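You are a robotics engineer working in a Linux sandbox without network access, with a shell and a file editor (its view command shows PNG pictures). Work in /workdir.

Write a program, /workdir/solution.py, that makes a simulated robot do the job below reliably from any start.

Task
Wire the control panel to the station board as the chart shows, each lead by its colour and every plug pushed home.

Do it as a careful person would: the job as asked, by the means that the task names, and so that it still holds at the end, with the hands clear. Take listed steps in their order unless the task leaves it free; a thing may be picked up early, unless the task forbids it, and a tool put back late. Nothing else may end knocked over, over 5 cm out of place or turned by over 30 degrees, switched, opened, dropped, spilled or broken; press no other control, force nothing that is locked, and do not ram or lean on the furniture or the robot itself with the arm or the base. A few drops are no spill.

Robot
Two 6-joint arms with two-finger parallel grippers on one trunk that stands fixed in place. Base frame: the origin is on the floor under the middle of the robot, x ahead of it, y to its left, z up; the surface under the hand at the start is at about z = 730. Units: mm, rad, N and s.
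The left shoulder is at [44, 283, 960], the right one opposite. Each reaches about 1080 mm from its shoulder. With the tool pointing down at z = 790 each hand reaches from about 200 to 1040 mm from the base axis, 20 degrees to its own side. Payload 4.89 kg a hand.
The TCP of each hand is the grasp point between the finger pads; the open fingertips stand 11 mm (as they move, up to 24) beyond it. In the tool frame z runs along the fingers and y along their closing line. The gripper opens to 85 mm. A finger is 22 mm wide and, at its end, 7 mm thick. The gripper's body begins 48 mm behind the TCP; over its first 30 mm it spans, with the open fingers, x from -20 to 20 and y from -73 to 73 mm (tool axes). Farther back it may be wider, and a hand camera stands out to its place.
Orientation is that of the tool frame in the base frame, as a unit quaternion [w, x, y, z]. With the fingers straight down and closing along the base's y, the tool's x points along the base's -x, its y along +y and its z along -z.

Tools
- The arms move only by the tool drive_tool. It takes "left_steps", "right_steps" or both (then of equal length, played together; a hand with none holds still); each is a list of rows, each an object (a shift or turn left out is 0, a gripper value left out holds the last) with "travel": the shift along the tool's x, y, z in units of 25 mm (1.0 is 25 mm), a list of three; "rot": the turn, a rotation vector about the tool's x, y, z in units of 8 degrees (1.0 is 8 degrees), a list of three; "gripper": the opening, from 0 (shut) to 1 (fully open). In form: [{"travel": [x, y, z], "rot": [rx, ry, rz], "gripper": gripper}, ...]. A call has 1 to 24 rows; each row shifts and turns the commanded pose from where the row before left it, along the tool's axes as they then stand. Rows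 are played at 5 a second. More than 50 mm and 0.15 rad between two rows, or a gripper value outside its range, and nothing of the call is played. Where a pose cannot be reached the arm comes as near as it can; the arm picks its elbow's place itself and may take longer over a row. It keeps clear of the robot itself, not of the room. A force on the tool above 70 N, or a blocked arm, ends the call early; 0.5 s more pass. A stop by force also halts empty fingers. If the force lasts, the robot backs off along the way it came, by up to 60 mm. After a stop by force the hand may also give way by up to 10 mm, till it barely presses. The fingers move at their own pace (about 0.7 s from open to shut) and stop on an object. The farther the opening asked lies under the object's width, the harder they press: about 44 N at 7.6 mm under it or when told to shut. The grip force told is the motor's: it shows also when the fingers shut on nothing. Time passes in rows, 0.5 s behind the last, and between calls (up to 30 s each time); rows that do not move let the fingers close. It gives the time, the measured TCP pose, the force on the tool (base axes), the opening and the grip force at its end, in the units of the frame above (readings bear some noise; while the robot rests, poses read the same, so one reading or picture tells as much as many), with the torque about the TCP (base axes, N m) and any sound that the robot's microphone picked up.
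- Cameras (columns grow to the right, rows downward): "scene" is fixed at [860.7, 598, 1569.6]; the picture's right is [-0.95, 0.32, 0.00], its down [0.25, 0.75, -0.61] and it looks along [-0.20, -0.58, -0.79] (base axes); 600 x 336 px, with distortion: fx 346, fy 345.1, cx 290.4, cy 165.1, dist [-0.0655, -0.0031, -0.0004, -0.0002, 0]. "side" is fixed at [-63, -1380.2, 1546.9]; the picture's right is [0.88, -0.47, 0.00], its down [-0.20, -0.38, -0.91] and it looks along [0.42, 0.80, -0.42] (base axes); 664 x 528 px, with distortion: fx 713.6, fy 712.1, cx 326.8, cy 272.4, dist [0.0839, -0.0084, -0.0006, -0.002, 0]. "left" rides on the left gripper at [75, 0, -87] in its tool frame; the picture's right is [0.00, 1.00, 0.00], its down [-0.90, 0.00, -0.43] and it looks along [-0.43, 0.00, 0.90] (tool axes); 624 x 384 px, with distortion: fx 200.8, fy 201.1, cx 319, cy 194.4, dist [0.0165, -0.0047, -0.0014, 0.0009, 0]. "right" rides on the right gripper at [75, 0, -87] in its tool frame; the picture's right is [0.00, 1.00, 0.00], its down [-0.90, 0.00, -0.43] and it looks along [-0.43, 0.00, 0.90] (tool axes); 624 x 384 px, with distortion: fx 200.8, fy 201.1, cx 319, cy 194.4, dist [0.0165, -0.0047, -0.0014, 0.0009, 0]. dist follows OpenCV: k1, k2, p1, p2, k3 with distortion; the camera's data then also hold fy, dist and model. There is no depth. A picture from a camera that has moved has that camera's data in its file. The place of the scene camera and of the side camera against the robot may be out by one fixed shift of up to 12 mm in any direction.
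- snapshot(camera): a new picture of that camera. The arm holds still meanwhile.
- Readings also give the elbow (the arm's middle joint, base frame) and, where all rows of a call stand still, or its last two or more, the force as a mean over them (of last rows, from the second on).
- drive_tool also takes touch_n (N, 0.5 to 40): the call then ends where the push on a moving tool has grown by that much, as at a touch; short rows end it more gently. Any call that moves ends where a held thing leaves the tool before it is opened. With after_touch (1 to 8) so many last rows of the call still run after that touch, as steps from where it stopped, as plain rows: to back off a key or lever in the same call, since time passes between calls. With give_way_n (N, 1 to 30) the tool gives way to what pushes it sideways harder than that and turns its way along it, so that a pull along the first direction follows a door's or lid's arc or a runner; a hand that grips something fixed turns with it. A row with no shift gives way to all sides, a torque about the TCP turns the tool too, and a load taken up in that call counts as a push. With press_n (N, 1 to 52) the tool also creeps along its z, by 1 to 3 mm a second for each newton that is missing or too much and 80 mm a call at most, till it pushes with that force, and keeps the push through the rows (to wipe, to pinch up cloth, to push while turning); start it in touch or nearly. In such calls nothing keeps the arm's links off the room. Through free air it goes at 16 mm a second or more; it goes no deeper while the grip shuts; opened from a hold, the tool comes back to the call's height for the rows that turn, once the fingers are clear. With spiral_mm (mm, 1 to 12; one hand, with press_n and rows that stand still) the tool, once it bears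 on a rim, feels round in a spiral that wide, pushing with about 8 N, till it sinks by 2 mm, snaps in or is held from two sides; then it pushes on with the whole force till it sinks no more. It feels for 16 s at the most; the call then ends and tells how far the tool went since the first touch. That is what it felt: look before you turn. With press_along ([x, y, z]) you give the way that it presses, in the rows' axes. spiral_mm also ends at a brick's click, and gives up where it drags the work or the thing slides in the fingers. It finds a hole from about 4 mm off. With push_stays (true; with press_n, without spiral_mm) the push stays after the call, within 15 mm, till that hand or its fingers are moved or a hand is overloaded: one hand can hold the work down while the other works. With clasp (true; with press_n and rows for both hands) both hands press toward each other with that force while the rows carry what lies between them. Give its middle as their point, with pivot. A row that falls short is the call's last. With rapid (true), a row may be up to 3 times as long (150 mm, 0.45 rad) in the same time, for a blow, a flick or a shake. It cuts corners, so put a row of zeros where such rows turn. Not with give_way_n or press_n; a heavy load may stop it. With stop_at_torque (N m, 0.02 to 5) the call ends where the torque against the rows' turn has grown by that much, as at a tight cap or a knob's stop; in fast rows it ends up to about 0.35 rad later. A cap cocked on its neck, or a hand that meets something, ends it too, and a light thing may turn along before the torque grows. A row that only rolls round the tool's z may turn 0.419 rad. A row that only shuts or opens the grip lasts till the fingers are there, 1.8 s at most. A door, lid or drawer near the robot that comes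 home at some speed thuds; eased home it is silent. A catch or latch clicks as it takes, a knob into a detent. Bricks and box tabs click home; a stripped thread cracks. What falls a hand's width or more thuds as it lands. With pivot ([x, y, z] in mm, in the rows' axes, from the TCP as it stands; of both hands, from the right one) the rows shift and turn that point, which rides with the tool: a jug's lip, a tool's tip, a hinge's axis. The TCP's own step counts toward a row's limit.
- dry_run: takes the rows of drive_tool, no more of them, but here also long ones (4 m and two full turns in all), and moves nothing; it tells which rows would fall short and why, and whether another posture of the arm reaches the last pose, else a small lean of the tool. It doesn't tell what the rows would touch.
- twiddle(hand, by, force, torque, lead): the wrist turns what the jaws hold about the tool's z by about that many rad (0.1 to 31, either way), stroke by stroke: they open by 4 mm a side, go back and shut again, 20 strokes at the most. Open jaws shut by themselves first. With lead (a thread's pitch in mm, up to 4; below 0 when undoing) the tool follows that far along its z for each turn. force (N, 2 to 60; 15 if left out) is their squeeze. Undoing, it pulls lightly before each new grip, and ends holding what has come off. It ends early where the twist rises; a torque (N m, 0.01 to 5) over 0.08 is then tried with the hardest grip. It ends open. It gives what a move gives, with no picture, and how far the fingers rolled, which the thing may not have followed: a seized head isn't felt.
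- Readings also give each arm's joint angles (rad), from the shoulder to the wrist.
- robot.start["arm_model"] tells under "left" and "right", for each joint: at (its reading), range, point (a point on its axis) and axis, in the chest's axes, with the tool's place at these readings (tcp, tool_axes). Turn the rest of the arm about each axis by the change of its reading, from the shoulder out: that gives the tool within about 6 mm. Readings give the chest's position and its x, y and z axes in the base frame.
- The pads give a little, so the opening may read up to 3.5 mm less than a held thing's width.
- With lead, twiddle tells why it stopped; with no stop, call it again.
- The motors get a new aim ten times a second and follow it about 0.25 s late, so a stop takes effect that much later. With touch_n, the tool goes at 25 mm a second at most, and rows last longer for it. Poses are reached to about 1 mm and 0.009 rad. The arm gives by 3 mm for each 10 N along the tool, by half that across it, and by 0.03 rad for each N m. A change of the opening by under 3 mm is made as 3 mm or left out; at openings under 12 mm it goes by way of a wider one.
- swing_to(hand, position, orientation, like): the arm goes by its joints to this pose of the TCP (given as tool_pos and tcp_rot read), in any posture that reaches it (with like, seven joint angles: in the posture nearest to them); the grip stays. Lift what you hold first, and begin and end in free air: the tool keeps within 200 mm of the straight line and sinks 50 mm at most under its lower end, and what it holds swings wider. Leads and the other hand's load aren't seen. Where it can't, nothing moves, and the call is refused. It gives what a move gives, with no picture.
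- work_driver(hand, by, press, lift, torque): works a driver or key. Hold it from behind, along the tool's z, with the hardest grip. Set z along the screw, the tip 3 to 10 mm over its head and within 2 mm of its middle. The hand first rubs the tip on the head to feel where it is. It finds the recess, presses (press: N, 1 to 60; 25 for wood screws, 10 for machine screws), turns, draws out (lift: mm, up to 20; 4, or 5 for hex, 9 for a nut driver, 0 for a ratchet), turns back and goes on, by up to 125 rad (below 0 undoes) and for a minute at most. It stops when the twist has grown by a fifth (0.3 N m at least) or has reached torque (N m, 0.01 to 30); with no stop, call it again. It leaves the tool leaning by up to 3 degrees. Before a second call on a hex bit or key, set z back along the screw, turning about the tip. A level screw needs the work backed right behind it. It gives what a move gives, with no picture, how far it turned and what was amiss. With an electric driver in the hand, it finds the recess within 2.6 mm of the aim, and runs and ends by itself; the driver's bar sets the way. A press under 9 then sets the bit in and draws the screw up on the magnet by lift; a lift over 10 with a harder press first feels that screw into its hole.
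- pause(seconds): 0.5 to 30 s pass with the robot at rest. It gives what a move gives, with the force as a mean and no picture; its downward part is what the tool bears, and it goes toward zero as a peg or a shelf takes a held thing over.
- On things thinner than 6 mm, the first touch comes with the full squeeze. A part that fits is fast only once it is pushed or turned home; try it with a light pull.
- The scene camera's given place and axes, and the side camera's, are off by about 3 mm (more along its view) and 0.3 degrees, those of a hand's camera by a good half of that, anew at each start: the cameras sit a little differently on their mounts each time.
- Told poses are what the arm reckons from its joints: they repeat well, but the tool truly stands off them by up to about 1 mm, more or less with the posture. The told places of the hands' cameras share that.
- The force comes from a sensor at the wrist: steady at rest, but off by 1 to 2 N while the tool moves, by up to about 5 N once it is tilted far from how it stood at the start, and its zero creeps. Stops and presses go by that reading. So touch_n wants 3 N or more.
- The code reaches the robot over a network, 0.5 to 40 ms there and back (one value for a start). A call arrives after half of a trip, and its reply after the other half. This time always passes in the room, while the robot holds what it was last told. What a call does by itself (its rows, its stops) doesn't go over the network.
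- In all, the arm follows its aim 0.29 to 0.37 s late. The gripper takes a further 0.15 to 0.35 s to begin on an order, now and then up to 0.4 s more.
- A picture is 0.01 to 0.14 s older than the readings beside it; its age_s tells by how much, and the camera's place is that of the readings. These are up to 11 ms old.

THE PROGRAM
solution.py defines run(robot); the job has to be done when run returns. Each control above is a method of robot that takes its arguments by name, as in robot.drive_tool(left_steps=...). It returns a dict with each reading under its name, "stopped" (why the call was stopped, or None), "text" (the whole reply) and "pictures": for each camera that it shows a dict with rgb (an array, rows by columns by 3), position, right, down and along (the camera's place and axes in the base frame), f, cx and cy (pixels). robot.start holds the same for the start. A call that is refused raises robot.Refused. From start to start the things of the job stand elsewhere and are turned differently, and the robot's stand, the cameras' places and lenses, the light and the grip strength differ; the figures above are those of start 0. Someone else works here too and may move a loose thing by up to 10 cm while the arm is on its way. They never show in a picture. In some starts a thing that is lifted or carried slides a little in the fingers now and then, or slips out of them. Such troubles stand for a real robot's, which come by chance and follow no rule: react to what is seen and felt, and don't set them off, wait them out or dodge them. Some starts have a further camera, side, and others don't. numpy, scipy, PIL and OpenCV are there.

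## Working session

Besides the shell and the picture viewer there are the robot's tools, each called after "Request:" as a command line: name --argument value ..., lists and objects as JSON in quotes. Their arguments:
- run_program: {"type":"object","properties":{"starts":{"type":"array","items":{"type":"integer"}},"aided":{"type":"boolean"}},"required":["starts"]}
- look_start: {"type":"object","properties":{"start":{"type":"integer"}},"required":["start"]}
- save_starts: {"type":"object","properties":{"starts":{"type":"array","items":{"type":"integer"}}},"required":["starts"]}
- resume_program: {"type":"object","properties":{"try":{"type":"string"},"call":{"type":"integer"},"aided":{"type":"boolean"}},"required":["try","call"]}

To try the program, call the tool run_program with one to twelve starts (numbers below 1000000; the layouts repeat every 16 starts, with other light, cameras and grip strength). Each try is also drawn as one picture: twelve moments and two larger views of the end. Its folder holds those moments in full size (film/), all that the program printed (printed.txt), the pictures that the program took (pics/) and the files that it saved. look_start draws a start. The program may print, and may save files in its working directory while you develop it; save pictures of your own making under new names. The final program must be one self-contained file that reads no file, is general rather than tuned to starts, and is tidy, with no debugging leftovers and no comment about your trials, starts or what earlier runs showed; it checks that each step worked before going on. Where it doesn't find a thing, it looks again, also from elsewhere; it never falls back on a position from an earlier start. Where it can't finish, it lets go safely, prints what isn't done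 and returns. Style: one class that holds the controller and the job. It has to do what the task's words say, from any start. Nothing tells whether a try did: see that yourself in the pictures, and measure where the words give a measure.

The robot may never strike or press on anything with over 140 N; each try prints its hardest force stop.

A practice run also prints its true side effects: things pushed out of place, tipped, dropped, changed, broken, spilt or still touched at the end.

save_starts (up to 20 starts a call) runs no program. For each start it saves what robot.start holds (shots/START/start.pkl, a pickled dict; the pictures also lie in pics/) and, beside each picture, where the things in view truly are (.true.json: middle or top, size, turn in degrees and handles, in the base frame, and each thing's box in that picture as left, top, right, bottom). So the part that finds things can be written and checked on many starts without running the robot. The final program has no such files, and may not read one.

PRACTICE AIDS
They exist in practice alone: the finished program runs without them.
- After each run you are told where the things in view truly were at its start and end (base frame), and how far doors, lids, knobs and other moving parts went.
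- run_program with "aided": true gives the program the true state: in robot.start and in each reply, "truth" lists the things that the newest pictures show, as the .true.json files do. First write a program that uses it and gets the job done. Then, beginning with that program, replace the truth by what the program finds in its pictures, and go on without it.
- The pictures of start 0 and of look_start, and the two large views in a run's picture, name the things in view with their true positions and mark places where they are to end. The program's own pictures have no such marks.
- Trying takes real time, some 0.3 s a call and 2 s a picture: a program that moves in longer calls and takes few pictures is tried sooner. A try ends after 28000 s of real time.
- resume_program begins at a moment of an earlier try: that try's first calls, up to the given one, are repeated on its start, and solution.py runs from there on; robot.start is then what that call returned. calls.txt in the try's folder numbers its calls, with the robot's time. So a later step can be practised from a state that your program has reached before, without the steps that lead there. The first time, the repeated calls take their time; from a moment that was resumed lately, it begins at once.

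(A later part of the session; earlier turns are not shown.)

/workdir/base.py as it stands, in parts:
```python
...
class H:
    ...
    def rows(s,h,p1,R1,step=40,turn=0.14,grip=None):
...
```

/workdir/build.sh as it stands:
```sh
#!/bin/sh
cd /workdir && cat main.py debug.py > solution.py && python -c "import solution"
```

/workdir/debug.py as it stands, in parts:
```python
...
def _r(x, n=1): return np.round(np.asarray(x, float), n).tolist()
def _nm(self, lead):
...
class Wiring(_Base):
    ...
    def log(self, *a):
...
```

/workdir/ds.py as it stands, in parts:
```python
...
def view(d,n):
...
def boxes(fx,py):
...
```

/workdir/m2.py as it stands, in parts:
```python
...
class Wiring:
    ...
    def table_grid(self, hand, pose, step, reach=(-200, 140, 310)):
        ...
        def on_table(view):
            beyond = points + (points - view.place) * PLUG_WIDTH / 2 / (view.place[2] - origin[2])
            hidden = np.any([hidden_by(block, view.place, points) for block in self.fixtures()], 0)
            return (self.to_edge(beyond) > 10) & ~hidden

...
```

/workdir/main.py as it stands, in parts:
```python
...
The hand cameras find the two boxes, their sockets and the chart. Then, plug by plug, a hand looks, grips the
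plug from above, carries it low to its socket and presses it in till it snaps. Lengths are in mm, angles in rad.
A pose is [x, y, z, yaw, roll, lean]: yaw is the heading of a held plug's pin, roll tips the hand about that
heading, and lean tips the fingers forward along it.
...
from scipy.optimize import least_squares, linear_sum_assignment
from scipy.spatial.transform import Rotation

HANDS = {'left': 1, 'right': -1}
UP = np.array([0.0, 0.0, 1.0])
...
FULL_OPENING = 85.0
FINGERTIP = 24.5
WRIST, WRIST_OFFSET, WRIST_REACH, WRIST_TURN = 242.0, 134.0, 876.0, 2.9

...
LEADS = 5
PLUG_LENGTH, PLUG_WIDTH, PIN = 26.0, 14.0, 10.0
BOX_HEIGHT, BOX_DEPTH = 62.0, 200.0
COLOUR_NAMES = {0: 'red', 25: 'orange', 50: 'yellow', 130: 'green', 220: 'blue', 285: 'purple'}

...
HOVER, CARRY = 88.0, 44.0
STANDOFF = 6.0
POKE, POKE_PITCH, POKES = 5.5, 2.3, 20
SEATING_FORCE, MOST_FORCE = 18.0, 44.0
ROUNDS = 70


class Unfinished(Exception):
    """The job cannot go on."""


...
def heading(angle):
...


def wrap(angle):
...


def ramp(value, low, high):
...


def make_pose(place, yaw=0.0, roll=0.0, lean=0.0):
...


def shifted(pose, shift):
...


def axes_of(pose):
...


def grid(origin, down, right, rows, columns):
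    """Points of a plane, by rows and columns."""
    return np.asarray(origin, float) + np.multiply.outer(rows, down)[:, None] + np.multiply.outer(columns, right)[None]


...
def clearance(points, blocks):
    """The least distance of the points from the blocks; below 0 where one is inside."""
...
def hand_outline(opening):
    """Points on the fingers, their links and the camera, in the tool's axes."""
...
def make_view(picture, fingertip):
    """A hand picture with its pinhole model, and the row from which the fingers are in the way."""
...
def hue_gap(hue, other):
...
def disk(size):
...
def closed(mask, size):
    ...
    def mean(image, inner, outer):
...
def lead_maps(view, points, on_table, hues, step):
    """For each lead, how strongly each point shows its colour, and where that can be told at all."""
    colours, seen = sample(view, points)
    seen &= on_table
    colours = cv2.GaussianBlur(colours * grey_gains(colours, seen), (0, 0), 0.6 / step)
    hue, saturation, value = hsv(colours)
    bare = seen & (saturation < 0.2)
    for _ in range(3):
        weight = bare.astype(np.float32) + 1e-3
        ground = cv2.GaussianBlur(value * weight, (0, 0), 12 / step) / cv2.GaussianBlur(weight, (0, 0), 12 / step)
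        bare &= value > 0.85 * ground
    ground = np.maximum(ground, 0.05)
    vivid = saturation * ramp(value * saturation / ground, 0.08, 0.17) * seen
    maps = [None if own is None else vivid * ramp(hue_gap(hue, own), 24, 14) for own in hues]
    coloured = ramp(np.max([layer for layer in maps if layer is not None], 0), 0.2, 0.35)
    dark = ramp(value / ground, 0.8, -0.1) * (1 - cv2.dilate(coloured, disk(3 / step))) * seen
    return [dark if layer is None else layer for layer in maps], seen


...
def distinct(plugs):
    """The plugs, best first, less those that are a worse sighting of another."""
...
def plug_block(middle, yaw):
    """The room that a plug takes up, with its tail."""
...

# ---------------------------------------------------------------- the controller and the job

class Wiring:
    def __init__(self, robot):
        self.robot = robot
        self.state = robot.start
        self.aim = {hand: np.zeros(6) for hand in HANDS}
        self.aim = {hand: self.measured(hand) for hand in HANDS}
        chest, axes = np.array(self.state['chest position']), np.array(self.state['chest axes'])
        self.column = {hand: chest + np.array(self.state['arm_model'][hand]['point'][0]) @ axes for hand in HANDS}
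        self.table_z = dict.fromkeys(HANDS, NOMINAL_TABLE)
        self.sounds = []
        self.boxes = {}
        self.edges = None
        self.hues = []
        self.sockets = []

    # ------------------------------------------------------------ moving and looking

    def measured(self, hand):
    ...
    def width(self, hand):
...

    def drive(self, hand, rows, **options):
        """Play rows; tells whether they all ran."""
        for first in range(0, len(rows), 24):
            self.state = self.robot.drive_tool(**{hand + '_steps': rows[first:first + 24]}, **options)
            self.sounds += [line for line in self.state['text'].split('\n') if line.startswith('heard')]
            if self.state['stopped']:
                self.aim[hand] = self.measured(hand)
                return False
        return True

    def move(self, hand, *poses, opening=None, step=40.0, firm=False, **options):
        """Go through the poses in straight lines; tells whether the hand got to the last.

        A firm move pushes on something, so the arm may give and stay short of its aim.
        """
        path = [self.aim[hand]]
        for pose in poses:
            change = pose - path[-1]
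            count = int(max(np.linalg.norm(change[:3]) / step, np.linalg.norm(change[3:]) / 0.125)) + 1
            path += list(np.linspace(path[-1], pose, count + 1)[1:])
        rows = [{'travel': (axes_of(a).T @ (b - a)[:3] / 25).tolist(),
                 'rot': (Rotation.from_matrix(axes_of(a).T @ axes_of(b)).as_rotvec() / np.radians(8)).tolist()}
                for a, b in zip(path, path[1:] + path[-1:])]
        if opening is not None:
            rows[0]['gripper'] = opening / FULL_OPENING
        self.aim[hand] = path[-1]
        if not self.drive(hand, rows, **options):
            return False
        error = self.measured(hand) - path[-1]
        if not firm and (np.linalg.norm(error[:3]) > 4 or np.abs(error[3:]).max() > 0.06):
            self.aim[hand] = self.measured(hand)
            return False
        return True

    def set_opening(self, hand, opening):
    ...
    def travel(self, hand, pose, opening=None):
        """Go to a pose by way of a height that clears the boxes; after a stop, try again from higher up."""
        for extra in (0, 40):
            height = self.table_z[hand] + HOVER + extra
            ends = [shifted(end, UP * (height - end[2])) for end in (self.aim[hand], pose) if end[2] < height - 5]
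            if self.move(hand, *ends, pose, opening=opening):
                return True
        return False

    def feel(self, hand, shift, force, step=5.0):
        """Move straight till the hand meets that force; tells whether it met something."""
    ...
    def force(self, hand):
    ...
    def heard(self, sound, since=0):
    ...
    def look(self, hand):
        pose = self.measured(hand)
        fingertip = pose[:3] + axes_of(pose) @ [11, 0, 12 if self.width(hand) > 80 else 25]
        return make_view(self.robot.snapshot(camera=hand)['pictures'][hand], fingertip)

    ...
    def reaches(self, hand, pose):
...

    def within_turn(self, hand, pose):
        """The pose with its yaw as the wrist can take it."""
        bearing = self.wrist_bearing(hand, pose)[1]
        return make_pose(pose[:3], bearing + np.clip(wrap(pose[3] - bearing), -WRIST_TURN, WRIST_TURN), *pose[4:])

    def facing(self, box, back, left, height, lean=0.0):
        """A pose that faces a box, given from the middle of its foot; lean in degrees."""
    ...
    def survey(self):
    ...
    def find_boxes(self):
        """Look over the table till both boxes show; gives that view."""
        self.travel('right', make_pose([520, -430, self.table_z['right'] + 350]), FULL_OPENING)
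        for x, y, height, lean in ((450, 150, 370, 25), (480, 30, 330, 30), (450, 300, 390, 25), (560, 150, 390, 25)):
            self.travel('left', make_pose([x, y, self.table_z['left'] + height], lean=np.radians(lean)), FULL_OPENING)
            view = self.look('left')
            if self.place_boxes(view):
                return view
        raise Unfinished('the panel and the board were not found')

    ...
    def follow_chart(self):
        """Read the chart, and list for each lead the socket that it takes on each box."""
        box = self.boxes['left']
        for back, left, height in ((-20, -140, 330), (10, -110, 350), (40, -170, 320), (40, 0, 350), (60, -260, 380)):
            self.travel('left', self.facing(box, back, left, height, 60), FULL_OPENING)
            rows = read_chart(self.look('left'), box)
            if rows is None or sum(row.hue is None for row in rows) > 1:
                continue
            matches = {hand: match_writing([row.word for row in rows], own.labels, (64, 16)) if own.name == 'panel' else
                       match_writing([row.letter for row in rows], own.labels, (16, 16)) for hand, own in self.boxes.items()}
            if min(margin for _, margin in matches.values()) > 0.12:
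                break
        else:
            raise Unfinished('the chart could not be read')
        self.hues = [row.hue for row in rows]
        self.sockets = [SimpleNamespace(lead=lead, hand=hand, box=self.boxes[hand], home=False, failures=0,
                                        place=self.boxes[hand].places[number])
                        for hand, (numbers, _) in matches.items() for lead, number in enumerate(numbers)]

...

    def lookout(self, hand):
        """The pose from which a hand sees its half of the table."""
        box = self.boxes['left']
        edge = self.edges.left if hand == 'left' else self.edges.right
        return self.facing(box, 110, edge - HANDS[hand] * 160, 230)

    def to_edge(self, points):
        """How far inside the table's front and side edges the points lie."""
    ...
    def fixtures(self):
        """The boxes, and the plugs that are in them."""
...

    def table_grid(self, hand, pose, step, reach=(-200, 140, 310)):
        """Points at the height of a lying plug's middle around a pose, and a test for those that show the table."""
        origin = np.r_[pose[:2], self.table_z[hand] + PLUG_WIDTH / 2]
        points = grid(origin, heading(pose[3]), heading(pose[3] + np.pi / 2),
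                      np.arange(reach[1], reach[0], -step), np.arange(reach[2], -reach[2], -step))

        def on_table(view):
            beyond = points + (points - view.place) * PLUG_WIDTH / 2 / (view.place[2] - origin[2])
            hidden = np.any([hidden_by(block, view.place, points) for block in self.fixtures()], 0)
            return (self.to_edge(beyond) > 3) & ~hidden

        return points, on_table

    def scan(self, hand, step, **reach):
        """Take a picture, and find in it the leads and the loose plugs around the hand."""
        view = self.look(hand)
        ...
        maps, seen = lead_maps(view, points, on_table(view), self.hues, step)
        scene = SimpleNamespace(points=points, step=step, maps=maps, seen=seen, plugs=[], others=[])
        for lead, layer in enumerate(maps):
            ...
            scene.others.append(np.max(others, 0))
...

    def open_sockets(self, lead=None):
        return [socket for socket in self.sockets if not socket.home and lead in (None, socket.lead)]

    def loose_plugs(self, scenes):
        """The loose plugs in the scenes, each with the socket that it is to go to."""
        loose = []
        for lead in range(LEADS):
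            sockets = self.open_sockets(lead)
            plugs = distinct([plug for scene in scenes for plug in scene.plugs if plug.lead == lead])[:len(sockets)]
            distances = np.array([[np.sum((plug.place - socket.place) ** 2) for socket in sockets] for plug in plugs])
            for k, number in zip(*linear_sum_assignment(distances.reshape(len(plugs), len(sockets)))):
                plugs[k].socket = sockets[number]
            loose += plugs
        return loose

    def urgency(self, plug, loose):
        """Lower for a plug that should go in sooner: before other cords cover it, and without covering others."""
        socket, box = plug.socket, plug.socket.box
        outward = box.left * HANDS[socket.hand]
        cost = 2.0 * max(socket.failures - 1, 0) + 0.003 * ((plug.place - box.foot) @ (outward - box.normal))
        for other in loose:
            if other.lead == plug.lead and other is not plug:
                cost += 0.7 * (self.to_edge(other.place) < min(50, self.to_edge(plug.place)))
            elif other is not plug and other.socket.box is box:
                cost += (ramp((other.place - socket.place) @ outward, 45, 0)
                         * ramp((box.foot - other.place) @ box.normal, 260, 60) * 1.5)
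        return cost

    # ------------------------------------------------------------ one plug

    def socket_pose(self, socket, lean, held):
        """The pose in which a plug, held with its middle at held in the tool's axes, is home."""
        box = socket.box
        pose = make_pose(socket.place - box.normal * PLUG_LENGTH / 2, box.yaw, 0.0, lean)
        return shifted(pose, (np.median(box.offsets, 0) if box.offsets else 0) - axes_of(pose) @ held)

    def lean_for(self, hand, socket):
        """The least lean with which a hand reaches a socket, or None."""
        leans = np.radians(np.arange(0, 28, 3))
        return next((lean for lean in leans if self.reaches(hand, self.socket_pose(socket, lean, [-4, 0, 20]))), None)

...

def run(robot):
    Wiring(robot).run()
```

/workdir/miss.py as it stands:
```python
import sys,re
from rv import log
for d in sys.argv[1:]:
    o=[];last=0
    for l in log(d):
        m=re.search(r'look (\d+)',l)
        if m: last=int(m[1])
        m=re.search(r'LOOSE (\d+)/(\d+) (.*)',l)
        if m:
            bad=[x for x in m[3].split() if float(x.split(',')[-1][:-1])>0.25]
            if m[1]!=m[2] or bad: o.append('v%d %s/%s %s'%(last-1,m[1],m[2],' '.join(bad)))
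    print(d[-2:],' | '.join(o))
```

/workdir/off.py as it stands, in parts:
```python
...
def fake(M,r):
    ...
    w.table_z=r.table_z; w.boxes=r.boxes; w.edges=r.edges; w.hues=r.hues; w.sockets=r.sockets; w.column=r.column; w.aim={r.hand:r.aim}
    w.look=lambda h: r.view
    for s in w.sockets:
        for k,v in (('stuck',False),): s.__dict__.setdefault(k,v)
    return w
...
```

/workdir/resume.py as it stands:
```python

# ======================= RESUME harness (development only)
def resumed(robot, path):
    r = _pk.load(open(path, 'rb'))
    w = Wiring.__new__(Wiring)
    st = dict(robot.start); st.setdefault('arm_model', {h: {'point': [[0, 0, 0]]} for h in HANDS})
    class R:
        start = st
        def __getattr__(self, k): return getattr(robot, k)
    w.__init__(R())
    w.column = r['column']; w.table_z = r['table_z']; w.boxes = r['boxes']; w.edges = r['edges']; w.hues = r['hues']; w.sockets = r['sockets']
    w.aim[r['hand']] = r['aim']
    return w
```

```bash
cd /workdir && python - <<'E'
s=open('main.py').read()
def rep(a,b,n=1):
    global s
    assert s.count(a)==n,(s.count(a),a)
    s=s.replace(a,b)
def between(a,b,new):
    global s
    i=s.index(a); j=s.index(b,i); s=s[:i]+new+s[j:]

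rep('''plug from above, carries it low to its socket and presses it in till it snaps. Lengths are in mm, angles in rad.
A pose''','''plug from above, carries it low to its socket and presses it in till it snaps. A plug that has no room for the
fingers is first slid or drawn into the open. Lengths are in mm, angles in rad.
A pose''')
rep('''from scipy.spatial.transform import Rotation''','''from scipy.sparse.csgraph import dijkstra
from scipy.spatial.distance import cdist
from scipy.spatial.transform import Rotation''')
rep('''FINGERTIP = 24.5
''','''FINGERTIP, FINGER_WIDTH = 24.5, 22.0
''')
rep('''PLUG_LENGTH, PLUG_WIDTH, PIN = 26.0, 14.0, 10.0
''','''PLUG_LENGTH, PLUG_WIDTH, PIN = 26.0, 14.0, 10.0
CORD_LENGTH, CORD_WIDTH = 560.0, 4.0
''')
rep('''SEATING_FORCE, MOST_FORCE = 18.0, 44.0
ROUNDS = 70


class Unfinished(Exception):
    """The job cannot go on."""
''','''SEATING_FORCE, GRIP_HOLDS, MOST_FORCE = 18.0, 36.0, 48.0
TRIES = 10
''')
s=s.replace('raise Unfinished(','raise RuntimeError(')
rep('''def grid(origin''','''def tip_pose(point, yaw, lean):
    """The pose that has the middle of the fingertips at a point."""
    pose = make_pose(point, yaw, 0.0, lean)
    return shifted(pose, -axes_of(pose)[:, 2] * FINGERTIP)


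def grid(origin''')
rep('''    dark = ramp(value / ground, 0.8, -0.1) * (1 - cv2.dilate(coloured, disk(3 / step))) * seen
''','''    dark = ramp(value / ground, 0.8, -0.1) * (1 - cv2.dilate(coloured, disk(3 / step))) * seen
    dark = cv2.morphologyEx(dark, cv2.MORPH_CLOSE, disk(12 / step)) * (value < 0.8 * ground) * seen
''')
rep('''# ---------------------------------------------------------------- the controller and the job
''','''def cords_near(plug, shift, half_width):
    """The area that other cords cover of a finger-wide strip across a lying plug."""
    scene = plug.scene
    cords = scene.points[scene.others[plug.lead] > 0.5] - plug.place
    along, across = cords @ heading(plug.yaw), cords @ heading(plug.yaw + np.pi / 2)
    return np.sum((np.abs(along - shift) < FINGER_WIDTH / 2 + 2) & (np.abs(across) < half_width)) * scene.step ** 2


def covered(plug, shift=0.0):
    """How surely another cord lies over a plug, from 0 to 1."""
    return ramp(cords_near(plug, shift, PLUG_WIDTH / 2 - 2), 8, 30)


def cord_points(scene, lead):
    """Points of a lead's cord as it lies on the table."""
    labels, _ = ndimage.label(closed(scene.maps[lead] > 0.4, 5 / scene.step), np.ones((3, 3)))
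    long = [k + 1 for k, spans in enumerate(ndimage.find_objects(labels))
            if max(span.stop - span.start for span in spans) * scene.step > 25]
    points = scene.points[np.isin(labels, long)]
    points = points[::len(points) // 1500 + 1]
    rays = points - scene.eye
    return points - rays * (PLUG_WIDTH - CORD_WIDTH) / 2 / rays[:, 2:]


def along_cord(points, start):
    """How far each point of a cord is from a place, going along the cord; gaps count for more."""
    gaps = cdist(points, points)
    return dijkstra(gaps + 3 * np.maximum(gaps - 10, 0), indices=np.argmin(np.linalg.norm(points - start, axis=1)))


def cord_course(points, spot):
    """The middle and heading of a cord around a spot, or None where it isn't one thin straight piece."""
    piece = points[np.linalg.norm(points - spot, axis=1) < 15]
    if len(piece) < 8:
        return None
    spreads, axes = np.linalg.eigh(np.cov(piece[:, :2].T))
    return (piece.mean(0), np.arctan2(axes[1, 1], axes[0, 1])) if spreads[0] < 6 and spreads[1] > 45 else None


# ---------------------------------------------------------------- the controller and the job
''')
rep('''        self.sockets = []

''','''        self.sockets = []
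        self.tried = []

''')
rep('''    def drive(self, hand, rows, **options):
        """Play rows; tells whether they all ran."""
''','''    def listen(self, reply):
        """Note the sounds in a reply; after a pop, no plug is known to be home."""
        sounds = [line for line in reply['text'].split('\\n') if line.startswith('heard')]
        self.sounds += sounds
        if any('pop' in sound for sound in sounds):
            for socket in self.sockets:
                socket.doubtful |= socket.home
        return reply

    def drive(self, hand, rows, **options):
        """Play rows; tells whether they all ran."""
''')
rep('''            self.state = self.robot.drive_tool(**{hand + '_steps': rows[first:first + 24]}, **options)
            self.sounds += [line for line in self.state['text'].split('\\n') if line.startswith('heard')]
''','''            self.state = self.listen(self.robot.drive_tool(**{hand + '_steps': rows[first:first + 24]}, **options))
''')
rep('''        A firm move pushes on something, so the arm may give and stay short of its aim.
''','''        A firm move pushes on something, so the arm may give and stay short of its aim. After any other, the
        reckoned aim is drawn toward the measured pose, so that the two don't drift apart.
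''')
rep('''        error = self.measured(hand) - path[-1]
        if not firm and (np.linalg.norm(error[:3]) > 4 or np.abs(error[3:]).max() > 0.06):
            self.aim[hand] = self.measured(hand)
            return False
        return True
''','''        error = np.zeros(6) if firm else self.measured(hand) - path[-1]
        arrived = np.linalg.norm(error[:3]) < 6 and np.abs(error[3:]).max() < 0.06
        self.aim[hand] = path[-1] + error * (0.4 if arrived else 1.0)
        return arrived
''')
rep('''make_view(self.robot.snapshot(camera=hand)['pictures'][hand], fingertip)''','''make_view(self.listen(self.robot.snapshot(camera=hand))['pictures'][hand], fingertip)''')
rep('''    def within_turn(self''','''    def lean_for(self, hand, tip, yaw):
        """The least lean with which a hand gets its fingertips to a point."""
        leans = np.radians(np.arange(0, 28, 3))
        return next((lean for lean in leans if self.reaches(hand, tip_pose(tip, yaw, lean))), leans[-1])

    def within_turn(self''')
rep('''home=False, failures=0,
                                        place=self.boxes[hand].places[number])''','''place=self.boxes[hand].places[number],
                                        home=False, doubtful=False, tries=0)''')
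rep('''    def lookout(self, hand):
        """The pose from which a hand sees its half of the table."""
        box = self.boxes['left']
        edge = self.edges.left if hand == 'left' else self.edges.right
        return self.facing(box, 110, edge - HANDS[hand] * 160, 230)
''','''    def lookout(self, hand, back=110, inward=160, height=230):
        """A pose from which a hand sees its half of the table."""
        edge = self.edges.left if hand == 'left' else self.edges.right
        return self.facing(self.boxes['left'], back, edge - HANDS[hand] * inward, height)
''')
rep("self.to_edge(beyond) > 3","self.to_edge(beyond) > 10")
rep("scene = SimpleNamespace(points=points, step=step, maps=maps, seen=seen, plugs=[], others=[])","scene = SimpleNamespace(eye=view.place, points=points, step=step, maps=maps, plugs=[], others=[])")
rep('''    def table_grid(self''','''    def obstacles(self, scene, place):
        """The loose plugs of a scene, but for the one at a place."""
        return [plug_block(plug.place, plug.yaw) for plug in scene.plugs if np.linalg.norm(plug.place - place) > 8]

    def room(self, place):
        """How well a place on the table keeps off the boxes and the edges, in mm up to 45."""
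        return min(clearance(place, self.boxes.values()) - 20, self.to_edge(place) - 10, 45)

    def table_grid(self''')
between('''    def open_sockets(self''','''def run(robot):''','''    def open_sockets(self, lead=None):
        return [socket for socket in self.sockets if not socket.home and lead in (None, socket.lead)]

    def times_tried(self, lead, place):
        return sum(other == lead and np.linalg.norm((spot - place)[:2]) < 15 for other, spot in self.tried)

    def loose_plugs(self, scenes):
        """The loose plugs in the scenes, each with its socket; places that keep failing are passed over."""
        loose = []
        for lead in range(LEADS):
            sockets = self.open_sockets(lead)
            plugs = distinct([plug for scene in scenes for plug in scene.plugs if plug.lead == lead])
            plugs = sorted((plug for plug in plugs if self.times_tried(lead, plug.place) < 3),
                           key=lambda plug: plug.misfit + 0.12 * self.times_tried(lead, plug.place))[:len(sockets)]
            distances = np.array([[np.sum((plug.place - socket.place) ** 2) for socket in sockets] for plug in plugs])
            for k, number in zip(*linear_sum_assignment(distances.reshape(len(plugs), len(sockets)))):
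                plugs[k].socket = sockets[number]
            loose += plugs
        return loose

    def search(self):
        """Look for the loose plugs, from further places while one is missing; gives them and each hand's scene."""
        scenes = []
        for place in ((110, 160, 230), (40, 290, 200), (170, 70, 210)):
            for hand in HANDS:
                self.travel(hand, self.lookout(hand, *place), FULL_OPENING)
                scenes.append(self.scan(hand, 1.5))
                if len(scenes) > len(HANDS):
                    self.travel(hand, self.lookout(hand))
            loose = self.loose_plugs(scenes)
            if len(loose) == len(self.open_sockets()):
                break
        return loose, dict(zip(HANDS, scenes))

    def urgency(self, plug, loose):
        """Lower for a plug that should go in sooner: before other cords cover it, and without covering others."""
        socket, box = plug.socket, plug.socket.box
        outward = box.left * HANDS[socket.hand]
        cost = (max(socket.tries - 3, 0) + 1.5 * covered(plug)
                + 0.003 * ((plug.place - box.foot) @ (outward - box.normal)))
        for other in loose:
            if other.lead == plug.lead and other is not plug:
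                cost += 0.7 * (self.to_edge(other.place) < min(50, self.to_edge(plug.place)))
            elif other is not plug and other.socket.box is box:
                cost += (ramp((other.place - socket.place) @ outward, 45, 0)
                         * ramp((box.foot - other.place) @ box.normal, 260, 60) * 1.5)
        return cost

    def look_closely(self, hand, plug, lean):
        """Hover over a plug and find it again from there, or None."""
        for _ in range(3):
            above = np.r_[(plug.place + heading(plug.yaw) * 10)[:2], self.table_z[hand] + HOVER]
            if not self.travel(hand, self.within_turn(hand, make_pose(above, plug.yaw, 0.0, lean)), 30):
                return None
            found = [other for other in self.scan(hand, 0.8, reach=(-95, 45, 75)).plugs if other.lead == plug.lead]
            if not found:
                return None
            earlier = plug
            plug = min(found, key=lambda other: np.linalg.norm(other.place - earlier.place) + 60 * other.misfit)
            if np.linalg.norm(plug.place - earlier.place) < 15 and abs(wrap(plug.yaw - earlier.yaw)) < 0.4:
                return plug
        return None

    # ------------------------------------------------------------ taking and laying down

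    def plan_grip(self, hand, plug, lean):
        """The best way to take a lying plug clear of what is around it, or None."""
        blocks = self.fixtures() + self.obstacles(plug.scene, plug.place)
        yaw = self.within_turn(hand, make_pose(plug.place, plug.yaw, 0.0, lean))[3]
        options = []
        for roll, opening, gap, shift in product(np.radians([0, 6, -6, 12, -12]), (30, 25, 21), (2.0, 5.0), (-4, -9)):
            pose = make_pose(plug.place + heading(plug.yaw) * (shift + 10 * lean), yaw, roll, lean)
            axes = axes_of(pose)
            corner = FINGER_WIDTH / 2 * abs(axes[2, 0]) + (opening / 2 + 7) * abs(axes[2, 1])
            depth = (PLUG_WIDTH / 2 - gap - corner) / -axes[2, 2]
            pose = shifted(pose, axes[:, 2] * (depth - FINGERTIP))
            rise = PLUG_WIDTH / 2 * (np.cos(roll) + abs(np.sin(roll)) - 1)
            room = clearance(pose[:3] + hand_outline(opening) @ axes.T, blocks)
            if depth + rise < -1 or room < 2 or not self.reaches(hand, pose):
                continue
            beside = ramp(cords_near(plug, shift, opening / 2 + 3), 4, 20)
            cost = (abs(roll) * 4 + (30 - opening) * 0.08 + (-4 - shift) * 0.15 + 0.5 * max(3 - depth - rise, 0)
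                    + 0.6 * max(5 - room, 0) + 6 * covered(plug, shift) + (gap < 4) * 2.5 * beside)
            options.append(SimpleNamespace(cost=cost, pose=pose, opening=opening,
                                           held=axes.T @ (plug.place + UP * rise - pose[:3]) * [1, 0, 1]))
        return min(options, key=lambda grip: grip.cost, default=None)

    def come_down(self, hand, pose, opening, force=8.0):
        """Come straight down to a pose, or till the fingers meet something; gives how far above it they stay."""
        above = shifted(pose, UP * (self.table_z[hand] + HOVER - pose[2]))
        if self.travel(hand, above, opening):
            self.feel(hand, (pose - self.aim[hand])[:3], force)
        return np.linalg.norm((self.measured(hand) - pose)[:3])

    def holds_plug(self, hand):
        return abs(self.width(hand) - PLUG_WIDTH) < 1.6

    def take(self, hand, grip):
        """Come down over a plug, grip it and lift it; tells whether the fingers hold it and nothing else."""
        if self.come_down(hand, grip.pose, grip.opening) > 4:
            return False
        self.set_opening(hand, 0)
        grip.held += axes_of(grip.pose).T @ (grip.pose - self.measured(hand))[:3] * [1, 0, 1]
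        return self.holds_plug(hand) and not self.feel(hand, UP * CARRY, 12.0) and self.holds_plug(hand)

    def let_go(self, hand):
        """Lay down what the fingers hold, open them and rise."""
        height = self.aim[hand][2] - self.table_z[hand]
        if 2 < self.width(hand) < 20 and height > FINGERTIP + 6:
            self.feel(hand, UP * (FINGERTIP + 3 - height), 6.0)
        if 2 < self.width(hand) < 20:
            self.set_opening(hand, 26)
        self.move(hand, shifted(self.aim[hand], UP * max(self.table_z[hand] + HOVER - self.aim[hand][2], 0)))

    def way_across(self, start, end, box, height):
        """Poses from over one pose to over another, at a height, keeping off the boxes' fronts."""
        start, end = [shifted(pose, UP * (height - pose[2])) for pose in (start, end)]
        clear = [shifted(pose, -box.normal * max(55 + (pose[:3] - box.foot) @ box.normal, 0)) for pose in (start, end)]
        return [start, *clear, end]

    # ------------------------------------------------------------ making room for the fingers

    def slide(self, hand, plug):
        """Press on a lying plug with the shut fingertips and slide it into the open; tells whether that was done."""
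        box, others = self.boxes[hand], self.obstacles(plug.scene, plug.place)
        top = plug.place + UP * PLUG_WIDTH / 2
        lean = self.lean_for(hand, top, box.yaw)
        poses = [tip_pose(top + box.left * left - box.normal * back, box.yaw, lean)
                 for left, back in product((0, 6, -6), (0, 4, 8))]
        outline = hand_outline(0) @ axes_of(poses[0]).T
        start = next((pose for pose in poses if clearance(pose[:3] + outline, self.fixtures() + others) > 3), None)
        if start is None or covered(plug) > 0.5:
            return False

        def worth(shift):
            way = np.outer((0.25, 0.5, 0.75, 1.0), shift)
            if clearance(start[:3] + way[:, None] + outline, self.fixtures()) < 3:
                return -np.inf
            apart = 2 * clearance(plug.place + way[1:], others) if others else np.inf
            return min(self.room(plug.place + shift), apart) - 0.1 * np.linalg.norm(shift)

        shift = max((heading(turn) * length for turn in np.radians(np.arange(0, 360, 15)) for length in (25, 40, 60)),
                    key=worth)
        if worth(shift) < 0 or not 2 < self.come_down(hand, shifted(start, -UP * 6), 0, 4.0) < 10:
            return False
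        pressed = shifted(self.aim[hand], -UP * 3)
        return self.move(hand, pressed, shifted(pressed, shift), step=4.0, firm=True)

    def plan_pinch(self, hand, lead, scene, points, end):
        """Where a cord can be pinched nearest to its end: the pose and the length of cord up to there, or None."""
        blocks = self.fixtures() + [plug_block(plug.place, plug.yaw) for plug in scene.plugs]
        others = scene.points[scene.others[lead] > 0.5]
        lengths = along_cord(points, end)
        for k in np.argsort(lengths)[::4]:
            course = 35 < lengths[k] < CORD_LENGTH / 2 and cord_course(points, points[k])
            if not course or self.times_tried(lead, course[0]) or np.any(np.linalg.norm(others - course[0], axis=1) < 18):
                continue
            for yaw in (course[1], course[1] + np.pi):
                pose = self.within_turn(hand, make_pose(course[0] + UP * (FINGERTIP - CORD_WIDTH / 2), yaw))
                if self.reaches(hand, pose) and clearance(pose[:3] + hand_outline(24) @ axes_of(pose).T, blocks) > 5:
                    return pose, lengths[k]
        return None

    def draw_out(self, socket, scene, end=None):
        """Pinch a cord near its loose end, by default the last that shows of it, and draw that end into the open."""
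        hand, lead = socket.hand, socket.lead
        mate = next(other for other in self.sockets if other.lead == lead and other is not socket)
        points = cord_points(scene, lead)
        if len(points) < 20:
            return
        if end is None:
            end = points[np.argmax(along_cord(points, mate.place))]
        pinch = self.plan_pinch(hand, lead, scene, points, end)
        if pinch is None:
            return
        pose, length = pinch
        self.tried.append((lead, pose[:3]))

        def worth(way):
            goal = end + way * (length + 70)
            slack = CORD_LENGTH - 60 - length - np.linalg.norm(goal - mate.place)
            return (self.room(end + way * 70) + 2 * min(self.room(goal) - 35, slack, 0)
                    - 0.1 * np.linalg.norm(goal - pose[:3]))

        goal = end + max(map(heading, np.radians(np.arange(0, 360, 10))), key=worth) * (length + 70)
        if self.room(goal) < 20 or not 1 < self.come_down(hand, shifted(pose, -UP * 4), 24, 4.0) < 7:
            return
        self.set_opening(hand, 0)
        if 1.5 < self.width(hand) < 1.7 * CORD_WIDTH and not self.feel(hand, UP * 20, 4.0):
            self.feel(hand, (goal - pose[:3]) * [1, 1, 0], 4.0)

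    # ------------------------------------------------------------ plugging in

    def socket_lean(self, socket):
        return self.lean_for(socket.hand, socket.place - socket.box.normal * PLUG_LENGTH / 2, socket.box.yaw)

    def socket_pose(self, socket, lean, held):
        """The pose in which a plug, held with its middle at held in the tool's axes, is home."""
        box = socket.box
        pose = make_pose(socket.place - box.normal * PLUG_LENGTH / 2, box.yaw, 0.0, lean)
        return shifted(pose, (np.median(box.offsets, 0) if box.offsets else 0) - axes_of(pose) @ held)

    def insert(self, hand, socket, grip):
        """Carry the held plug to its socket and push it in; where the socket isn't found, carry it back."""
        box = socket.box
        home = self.socket_pose(socket, grip.pose[5], grip.held)
        ready = shifted(home, -box.normal * (PIN + STANDOFF))
        if self.move(hand, *self.way_across(self.aim[hand], ready, box, ready[2] + 20), ready, step=25.0):
            since, resting = len(self.sounds), self.force(hand)
            if self.find_hole(hand, box, resting, since):
                socket.home = self.push_home(hand, box, resting, since, GRIP_HOLDS)
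                socket.doubtful = not socket.home
                if socket.home:
                    known = np.median(box.offsets, 0) if box.offsets else 0
                    box.offsets.append(known + (self.measured(hand) - home)[:3])
                self.set_opening(hand, 26)
                return
            self.move(hand, shifted(self.aim[hand], box.normal * ((ready - self.aim[hand])[:3] @ box.normal)), step=4.0)
            socket.doubtful = not self.holds_plug(hand)
        if self.width(hand) > 2:
            spot = make_pose(grip.pose[:3], grip.pose[3], 0.0, grip.pose[5])
            self.move(hand, *self.way_across(self.aim[hand], spot, box, ready[2] + 20)[:-1], step=25.0)

    def find_hole(self, hand, box, resting, since):
        """Touch the box with the pin, and poke around that spot till the pin sinks in."""
        for _ in range(3):
            if not self.holds_plug(hand):
                return False
            self.feel(hand, box.normal * (STANDOFF + PIN), 4.0, step=0.7)
            contact = self.aim[hand]
            if not self.move(hand, shifted(contact, box.normal * POKE), step=2.0, firm=True):
                return False
            if (resting - self.force(hand)) @ box.normal > 4 or self.heard('snap', since):
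                break
        spots = [POKE_PITCH * (box.left * column * 0.87 + UP * (row + column % 2 / 2))
                 for column, row in product(range(-3, 4), range(-4, 4))]
        spots.sort(key=lambda spot: np.hypot(spot @ box.left * (1.7 if box.offsets else 1.05), spot[2]))

        def sunk():
            return (self.measured(hand) - contact)[:3] @ box.normal

        def poke(spot):
            clear = [shifted(self.aim[hand], -box.normal * (POKE + 4)), shifted(contact, spot - box.normal * 4)]
            return (self.move(hand, *clear, step=10.0) and self.holds_plug(hand)
                    and self.move(hand, shifted(contact, spot + box.normal * POKE), step=2.5, firm=True))

        depths = [sunk()]
        for spot in spots[1:POKES]:
            if self.heard('snap', since) or max(depths) > min(*depths, 0.4) + 1.2:
                break
            if not poke(spot):
                return False
            depths.append(sunk())
        deepest = int(np.argmax(depths))
        return self.heard('snap', since) or (max(depths) > min(*depths, 0.4) + 1.2
                                             and (deepest == len(depths) - 1 or poke(spots[deepest])))

    def push_home(self, hand, box, resting, since, most):
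        """Push straight on, step by step, till the plug has snapped in and sits firm; then ease off."""
        for _ in range(9):
            push = (resting - self.force(hand)) @ box.normal
            if push > (SEATING_FORCE if self.heard('snap', since) else most):
                break
            yielded = (self.measured(hand) - self.aim[hand])[:3]
            sideways = yielded - box.normal * (yielded @ box.normal)
            if not self.move(hand, shifted(self.aim[hand], box.normal * 2.5 + sideways * 0.7), step=1.5, firm=True):
                break
        self.move(hand, make_pose(self.measured(hand)[:3], *self.aim[hand][3:]), firm=True)
        return self.heard('snap', since)

    def press_from_behind(self, socket):
        """Settle a doubt: straddle the plug's tail and push on its shoulders; an empty socket gives no resistance."""
        hand, box = socket.hand, socket.box
        home = shifted(self.socket_pose(socket, self.socket_lean(socket), [0, 0, FINGERTIP - 5]),
                       -box.normal * (PLUG_LENGTH + FINGER_WIDTH) / 2)
        socket.doubtful = False
        if self.come_down(hand, shifted(home, -box.normal * (PIN + 4)), 26) < 4:
            self.set_opening(hand, 9)
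            since, resting = len(self.sounds), self.force(hand)
            socket.home = self.feel(hand, box.normal * (PIN + 9), 5.0, step=1.5) and (
                self.push_home(hand, box, resting, since, MOST_FORCE)
                or abs((self.measured(hand) - home)[:3] @ box.normal) < 3)
            self.move(hand, shifted(self.aim[hand], -box.normal * 4))
            self.set_opening(hand, 26)
        self.let_go(hand)

    def inspect(self, hand):
        """Look at the plugs in a hand's box; those that don't show in their lead's colour are in doubt."""
        box = self.boxes[hand]
        self.travel(hand, self.facing(box, 10, 40 * HANDS[hand], 170, 20), FULL_OPENING)
        points = grid(np.mean(box.places, 0), box.normal, box.left, np.arange(-80.0, -14), np.arange(-150.0, 150))
        maps, _ = lead_maps(self.look(hand), points, True, self.hues, 1.0)
        for socket in self.sockets:
            if socket.box is box and socket.home:
                body = np.linalg.norm(points - socket.place + box.normal * (PLUG_LENGTH - 6), axis=-1) < 5
                socket.doubtful |= maps[socket.lead][body].mean() < 0.25
        self.travel(hand, self.lookout(hand))

    # ------------------------------------------------------------ the whole job

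    def work_on(self, sighted, scene):
        """Try once to get a loose plug into its socket, or else to give the fingers room around it."""
        socket, hand = sighted.socket, sighted.socket.hand
        lean = self.socket_lean(socket)
        self.tried.append((sighted.lead, sighted.place))
        plug = self.look_closely(hand, sighted, lean)
        if plug is None:
            return
        grip = self.plan_grip(hand, plug, lean)
        if grip and grip.cost < 1.5 + 0.5 * socket.tries:
            if self.take(hand, grip):
                self.insert(hand, socket, grip)
        elif not self.slide(hand, plug):
            self.let_go(hand)
            self.draw_out(socket, scene, plug.place)

    def settle_doubts(self):
        for socket in self.sockets:
            if socket.doubtful:
                self.press_from_behind(socket)
                self.travel(socket.hand, self.lookout(socket.hand))

    def wire(self):
        """Work on the open sockets till each has its plug or has had all its tries."""
        while any(socket.tries < TRIES for socket in self.open_sockets()):
            loose, scenes = self.search()
            plug = min((plug for plug in loose if plug.socket.tries < TRIES),
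                       key=lambda plug: self.urgency(plug, loose), default=None)
            socket = plug.socket if plug else min(self.open_sockets(), key=lambda socket: socket.tries)
            if plug:
                self.work_on(plug, scenes[socket.hand])
            else:
                self.draw_out(socket, scenes[socket.hand])
            socket.tries += 1
            self.let_go(socket.hand)
            self.travel(socket.hand, self.lookout(socket.hand), FULL_OPENING)
            self.settle_doubts()
            if not self.open_sockets():
                for hand in HANDS:
                    self.inspect(hand)
                self.settle_doubts()

    def describe(self, socket):
        hue = self.hues[socket.lead]
        colour = 'black' if hue is None else COLOUR_NAMES[min(COLOUR_NAMES, key=lambda known: hue_gap(known, hue))]
        return f'the {colour} lead is not home in the {socket.box.name}'

    def run(self):
        try:
            self.survey()
            self.wire()
        except Exception as reason:
            print('Stopped:', reason)
            for hand in HANDS:
                self.let_go(hand)
        if not self.sockets:
            print('Not done: no lead is plugged in')
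        for socket in self.open_sockets():
            print('Not done:', self.describe(socket))


''')
rep('''        """Go to a pose by way of a height that clears the boxes; after a stop, try again from higher up."""
''','''        """Go to a pose by way of a height that clears the boxes; after a stop, try again from higher up."""
        if opening is None and np.abs(pose - self.aim[hand]).max() < 0.01:
            return True
''') if False else None
open('main.py','w').write(s)
E
grep -n "def travel" -A9 main.py; awk 'length>120{print FILENAME": "FNR": "length}' main.py
```

```text
572:    def travel(self, hand, pose, opening=None):
573-        """Go to a pose by way of a height that clears the boxes; after a stop, try again from higher up."""
574-        for extra in (0, 40):
575-            height = self.table_z[hand] + HOVER + extra
576-            ends = [shifted(end, UP * (height - end[2])) for end in (self.aim[hand], pose) if end[2] < height - 5]
577-            if self.move(hand, *ends, pose, opening=opening):
578-                return True
579-        return False
580-
581-    def feel(self, hand, shift, force, step=5.0):
main.py: 259: 123
main.py: 521: 123
main.py: 654: 122
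main.py: 706: 125
main.py: 712: 122
main.py: 731: 122
main.py: 926: 122
```

```bash
cd /workdir && python - <<'E'
s=open('main.py').read()
def rep(a,b,n=1):
    global s
    assert s.count(a)==n,(s.count(a),a)
    s=s.replace(a,b)
rep('''        height = self.aim[hand][2] - self.table_z[hand]
        if 2 < self.width(hand) < 20 and height > FINGERTIP + 6:
            self.feel(hand, UP * (FINGERTIP + 3 - height), 6.0)
        if 2 < self.width(hand) < 20:
            self.set_opening(hand, 26)
''','''        if self.holds(hand):
            drop = self.aim[hand][2] - (self.table_z[hand] + FINGERTIP + 3)
            if drop > 3:
                self.feel(hand, -UP * drop, 6.0)
            self.set_opening(hand, self.width(hand) + 12)
''')
rep('''    def holds_plug(self, hand):
''','''    def holds(self, hand):
        return self.state[hand + '_grip_force'] > 5 and self.width(hand) > 1.5

    def holds_plug(self, hand):
''')
rep("        if self.width(hand) > 2:\n            spot","        if self.holds(hand):\n            spot")
rep('''        if 1.5 < self.width(hand) < 1.7 * CORD_WIDTH and not self.feel(hand, UP * 20, 4.0):
            self.feel(hand, (goal - pose[:3]) * [1, 1, 0], 4.0)''','''        if self.holds(hand) and self.width(hand) < 1.7 * CORD_WIDTH and not self.feel(hand, UP * 20, 8.0):
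            self.feel(hand, (goal - pose[:3]) * [1, 1, 0], 5.0)''')
rep("(40, 290, 200)","(70, 290, 200)")
rep("18.0, 36.0, 48.0","18.0, 36.0, 46.0")
rep("(PLUG_LENGTH - 6), axis=-1) < 5","(PLUG_LENGTH - 5), axis=-1) < 4")
open('main.py','w').write(s)

d=open('debug.py').read()
i=d.index('    def push_home'); 
d=d[:i]+'''    def push_home(self, hand, box, resting, since, most):
        self.peak = -self.force(hand)[0]; self.since = since; r = super().push_home(hand, box, resting, since, most)
        self.log('PUSH', r); self.stat += ' f%d%s' % (self.peak, '' if r else 'X')
        return r
    def take(self, hand, grip):
        r = super().take(hand, grip)
        if not r: self.stat += ' takeX(w%.0f)' % self.width(hand)
        return r
    def slide(self, hand, plug):
        r = super().slide(hand, plug); self.stat += ' slide' + ('' if r else 'X')
        return r
    def plan_pinch(self, hand, lead, scene, points, end):
        r = super().plan_pinch(hand, lead, scene, points, end); self.log('PINCH', _r(end), r and (_r(r[0]), _r(r[1])))
        return r
    def draw_out(self, socket, scene, end=None):
        super().draw_out(socket, scene, end)
        self.log('NOTE', 'draw', _nm(self, socket.lead), socket.box.name, 'blind' if end is None else '', 'w%.1f' % self.width(socket.hand))
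    def press_from_behind(self, socket):
        self.stat = ''; super().press_from_behind(socket)
        self.log('NOTE', 'press', _nm(self, socket.lead), socket.box.name, socket.home, self.stat)
    def search(self):
        n = self.n; r = super().search()
        if self.n > n + 2: self.log('NOTE', 'search', (self.n - n) // 2, '%d/%d' % (len(r[0]), len(self.open_sockets())))
        return r
    def work_on(self, plug, scene):
        s = plug.socket; self.log('WIRE', _nm(self, plug.lead), s.box.name)
        self.stat = ''
        super().work_on(plug, scene)
        self.log('RESULT', _nm(self, plug.lead), s.box.name, s.home, self.stat, _r(s.box.offsets[-1]) if s.home else '')
    def wire(self):
        try: super().wire()
        except Exception:
            import traceback; traceback.print_exc(file=__import__('sys').stdout); raise
    def run(self):
        super().run()
        print('home', sum(s.home for s in self.sockets), 'tries', sum(s.tries for s in self.sockets), 't', self.state['time_s'], 'sounds', [s[7:] for s in self.sounds if s != 'heard: snap'])
DEBUG_INHAND = False
'''
open('debug.py','w').write(d)
E
sed -i "s/for k,v in (('stuck',False),)/for k,v in (('doubtful',False),('tries',0))/; s/w.look=lambda h: r.view/w.look=lambda h: r.view; w.tried=[]/" off.py
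sed -i "s/    w.aim\[r\['hand'\]\] = r\['aim'\]/    w.aim[r['hand']] = r['aim']\n    for s in w.sockets: s.__dict__.setdefault('doubtful', False); s.__dict__.setdefault('tries', 0)/" resume.py
./build.sh; python -c "import solution"; python -m pyflakes main.py 2>/dev/null
```

```text
(no output)
```

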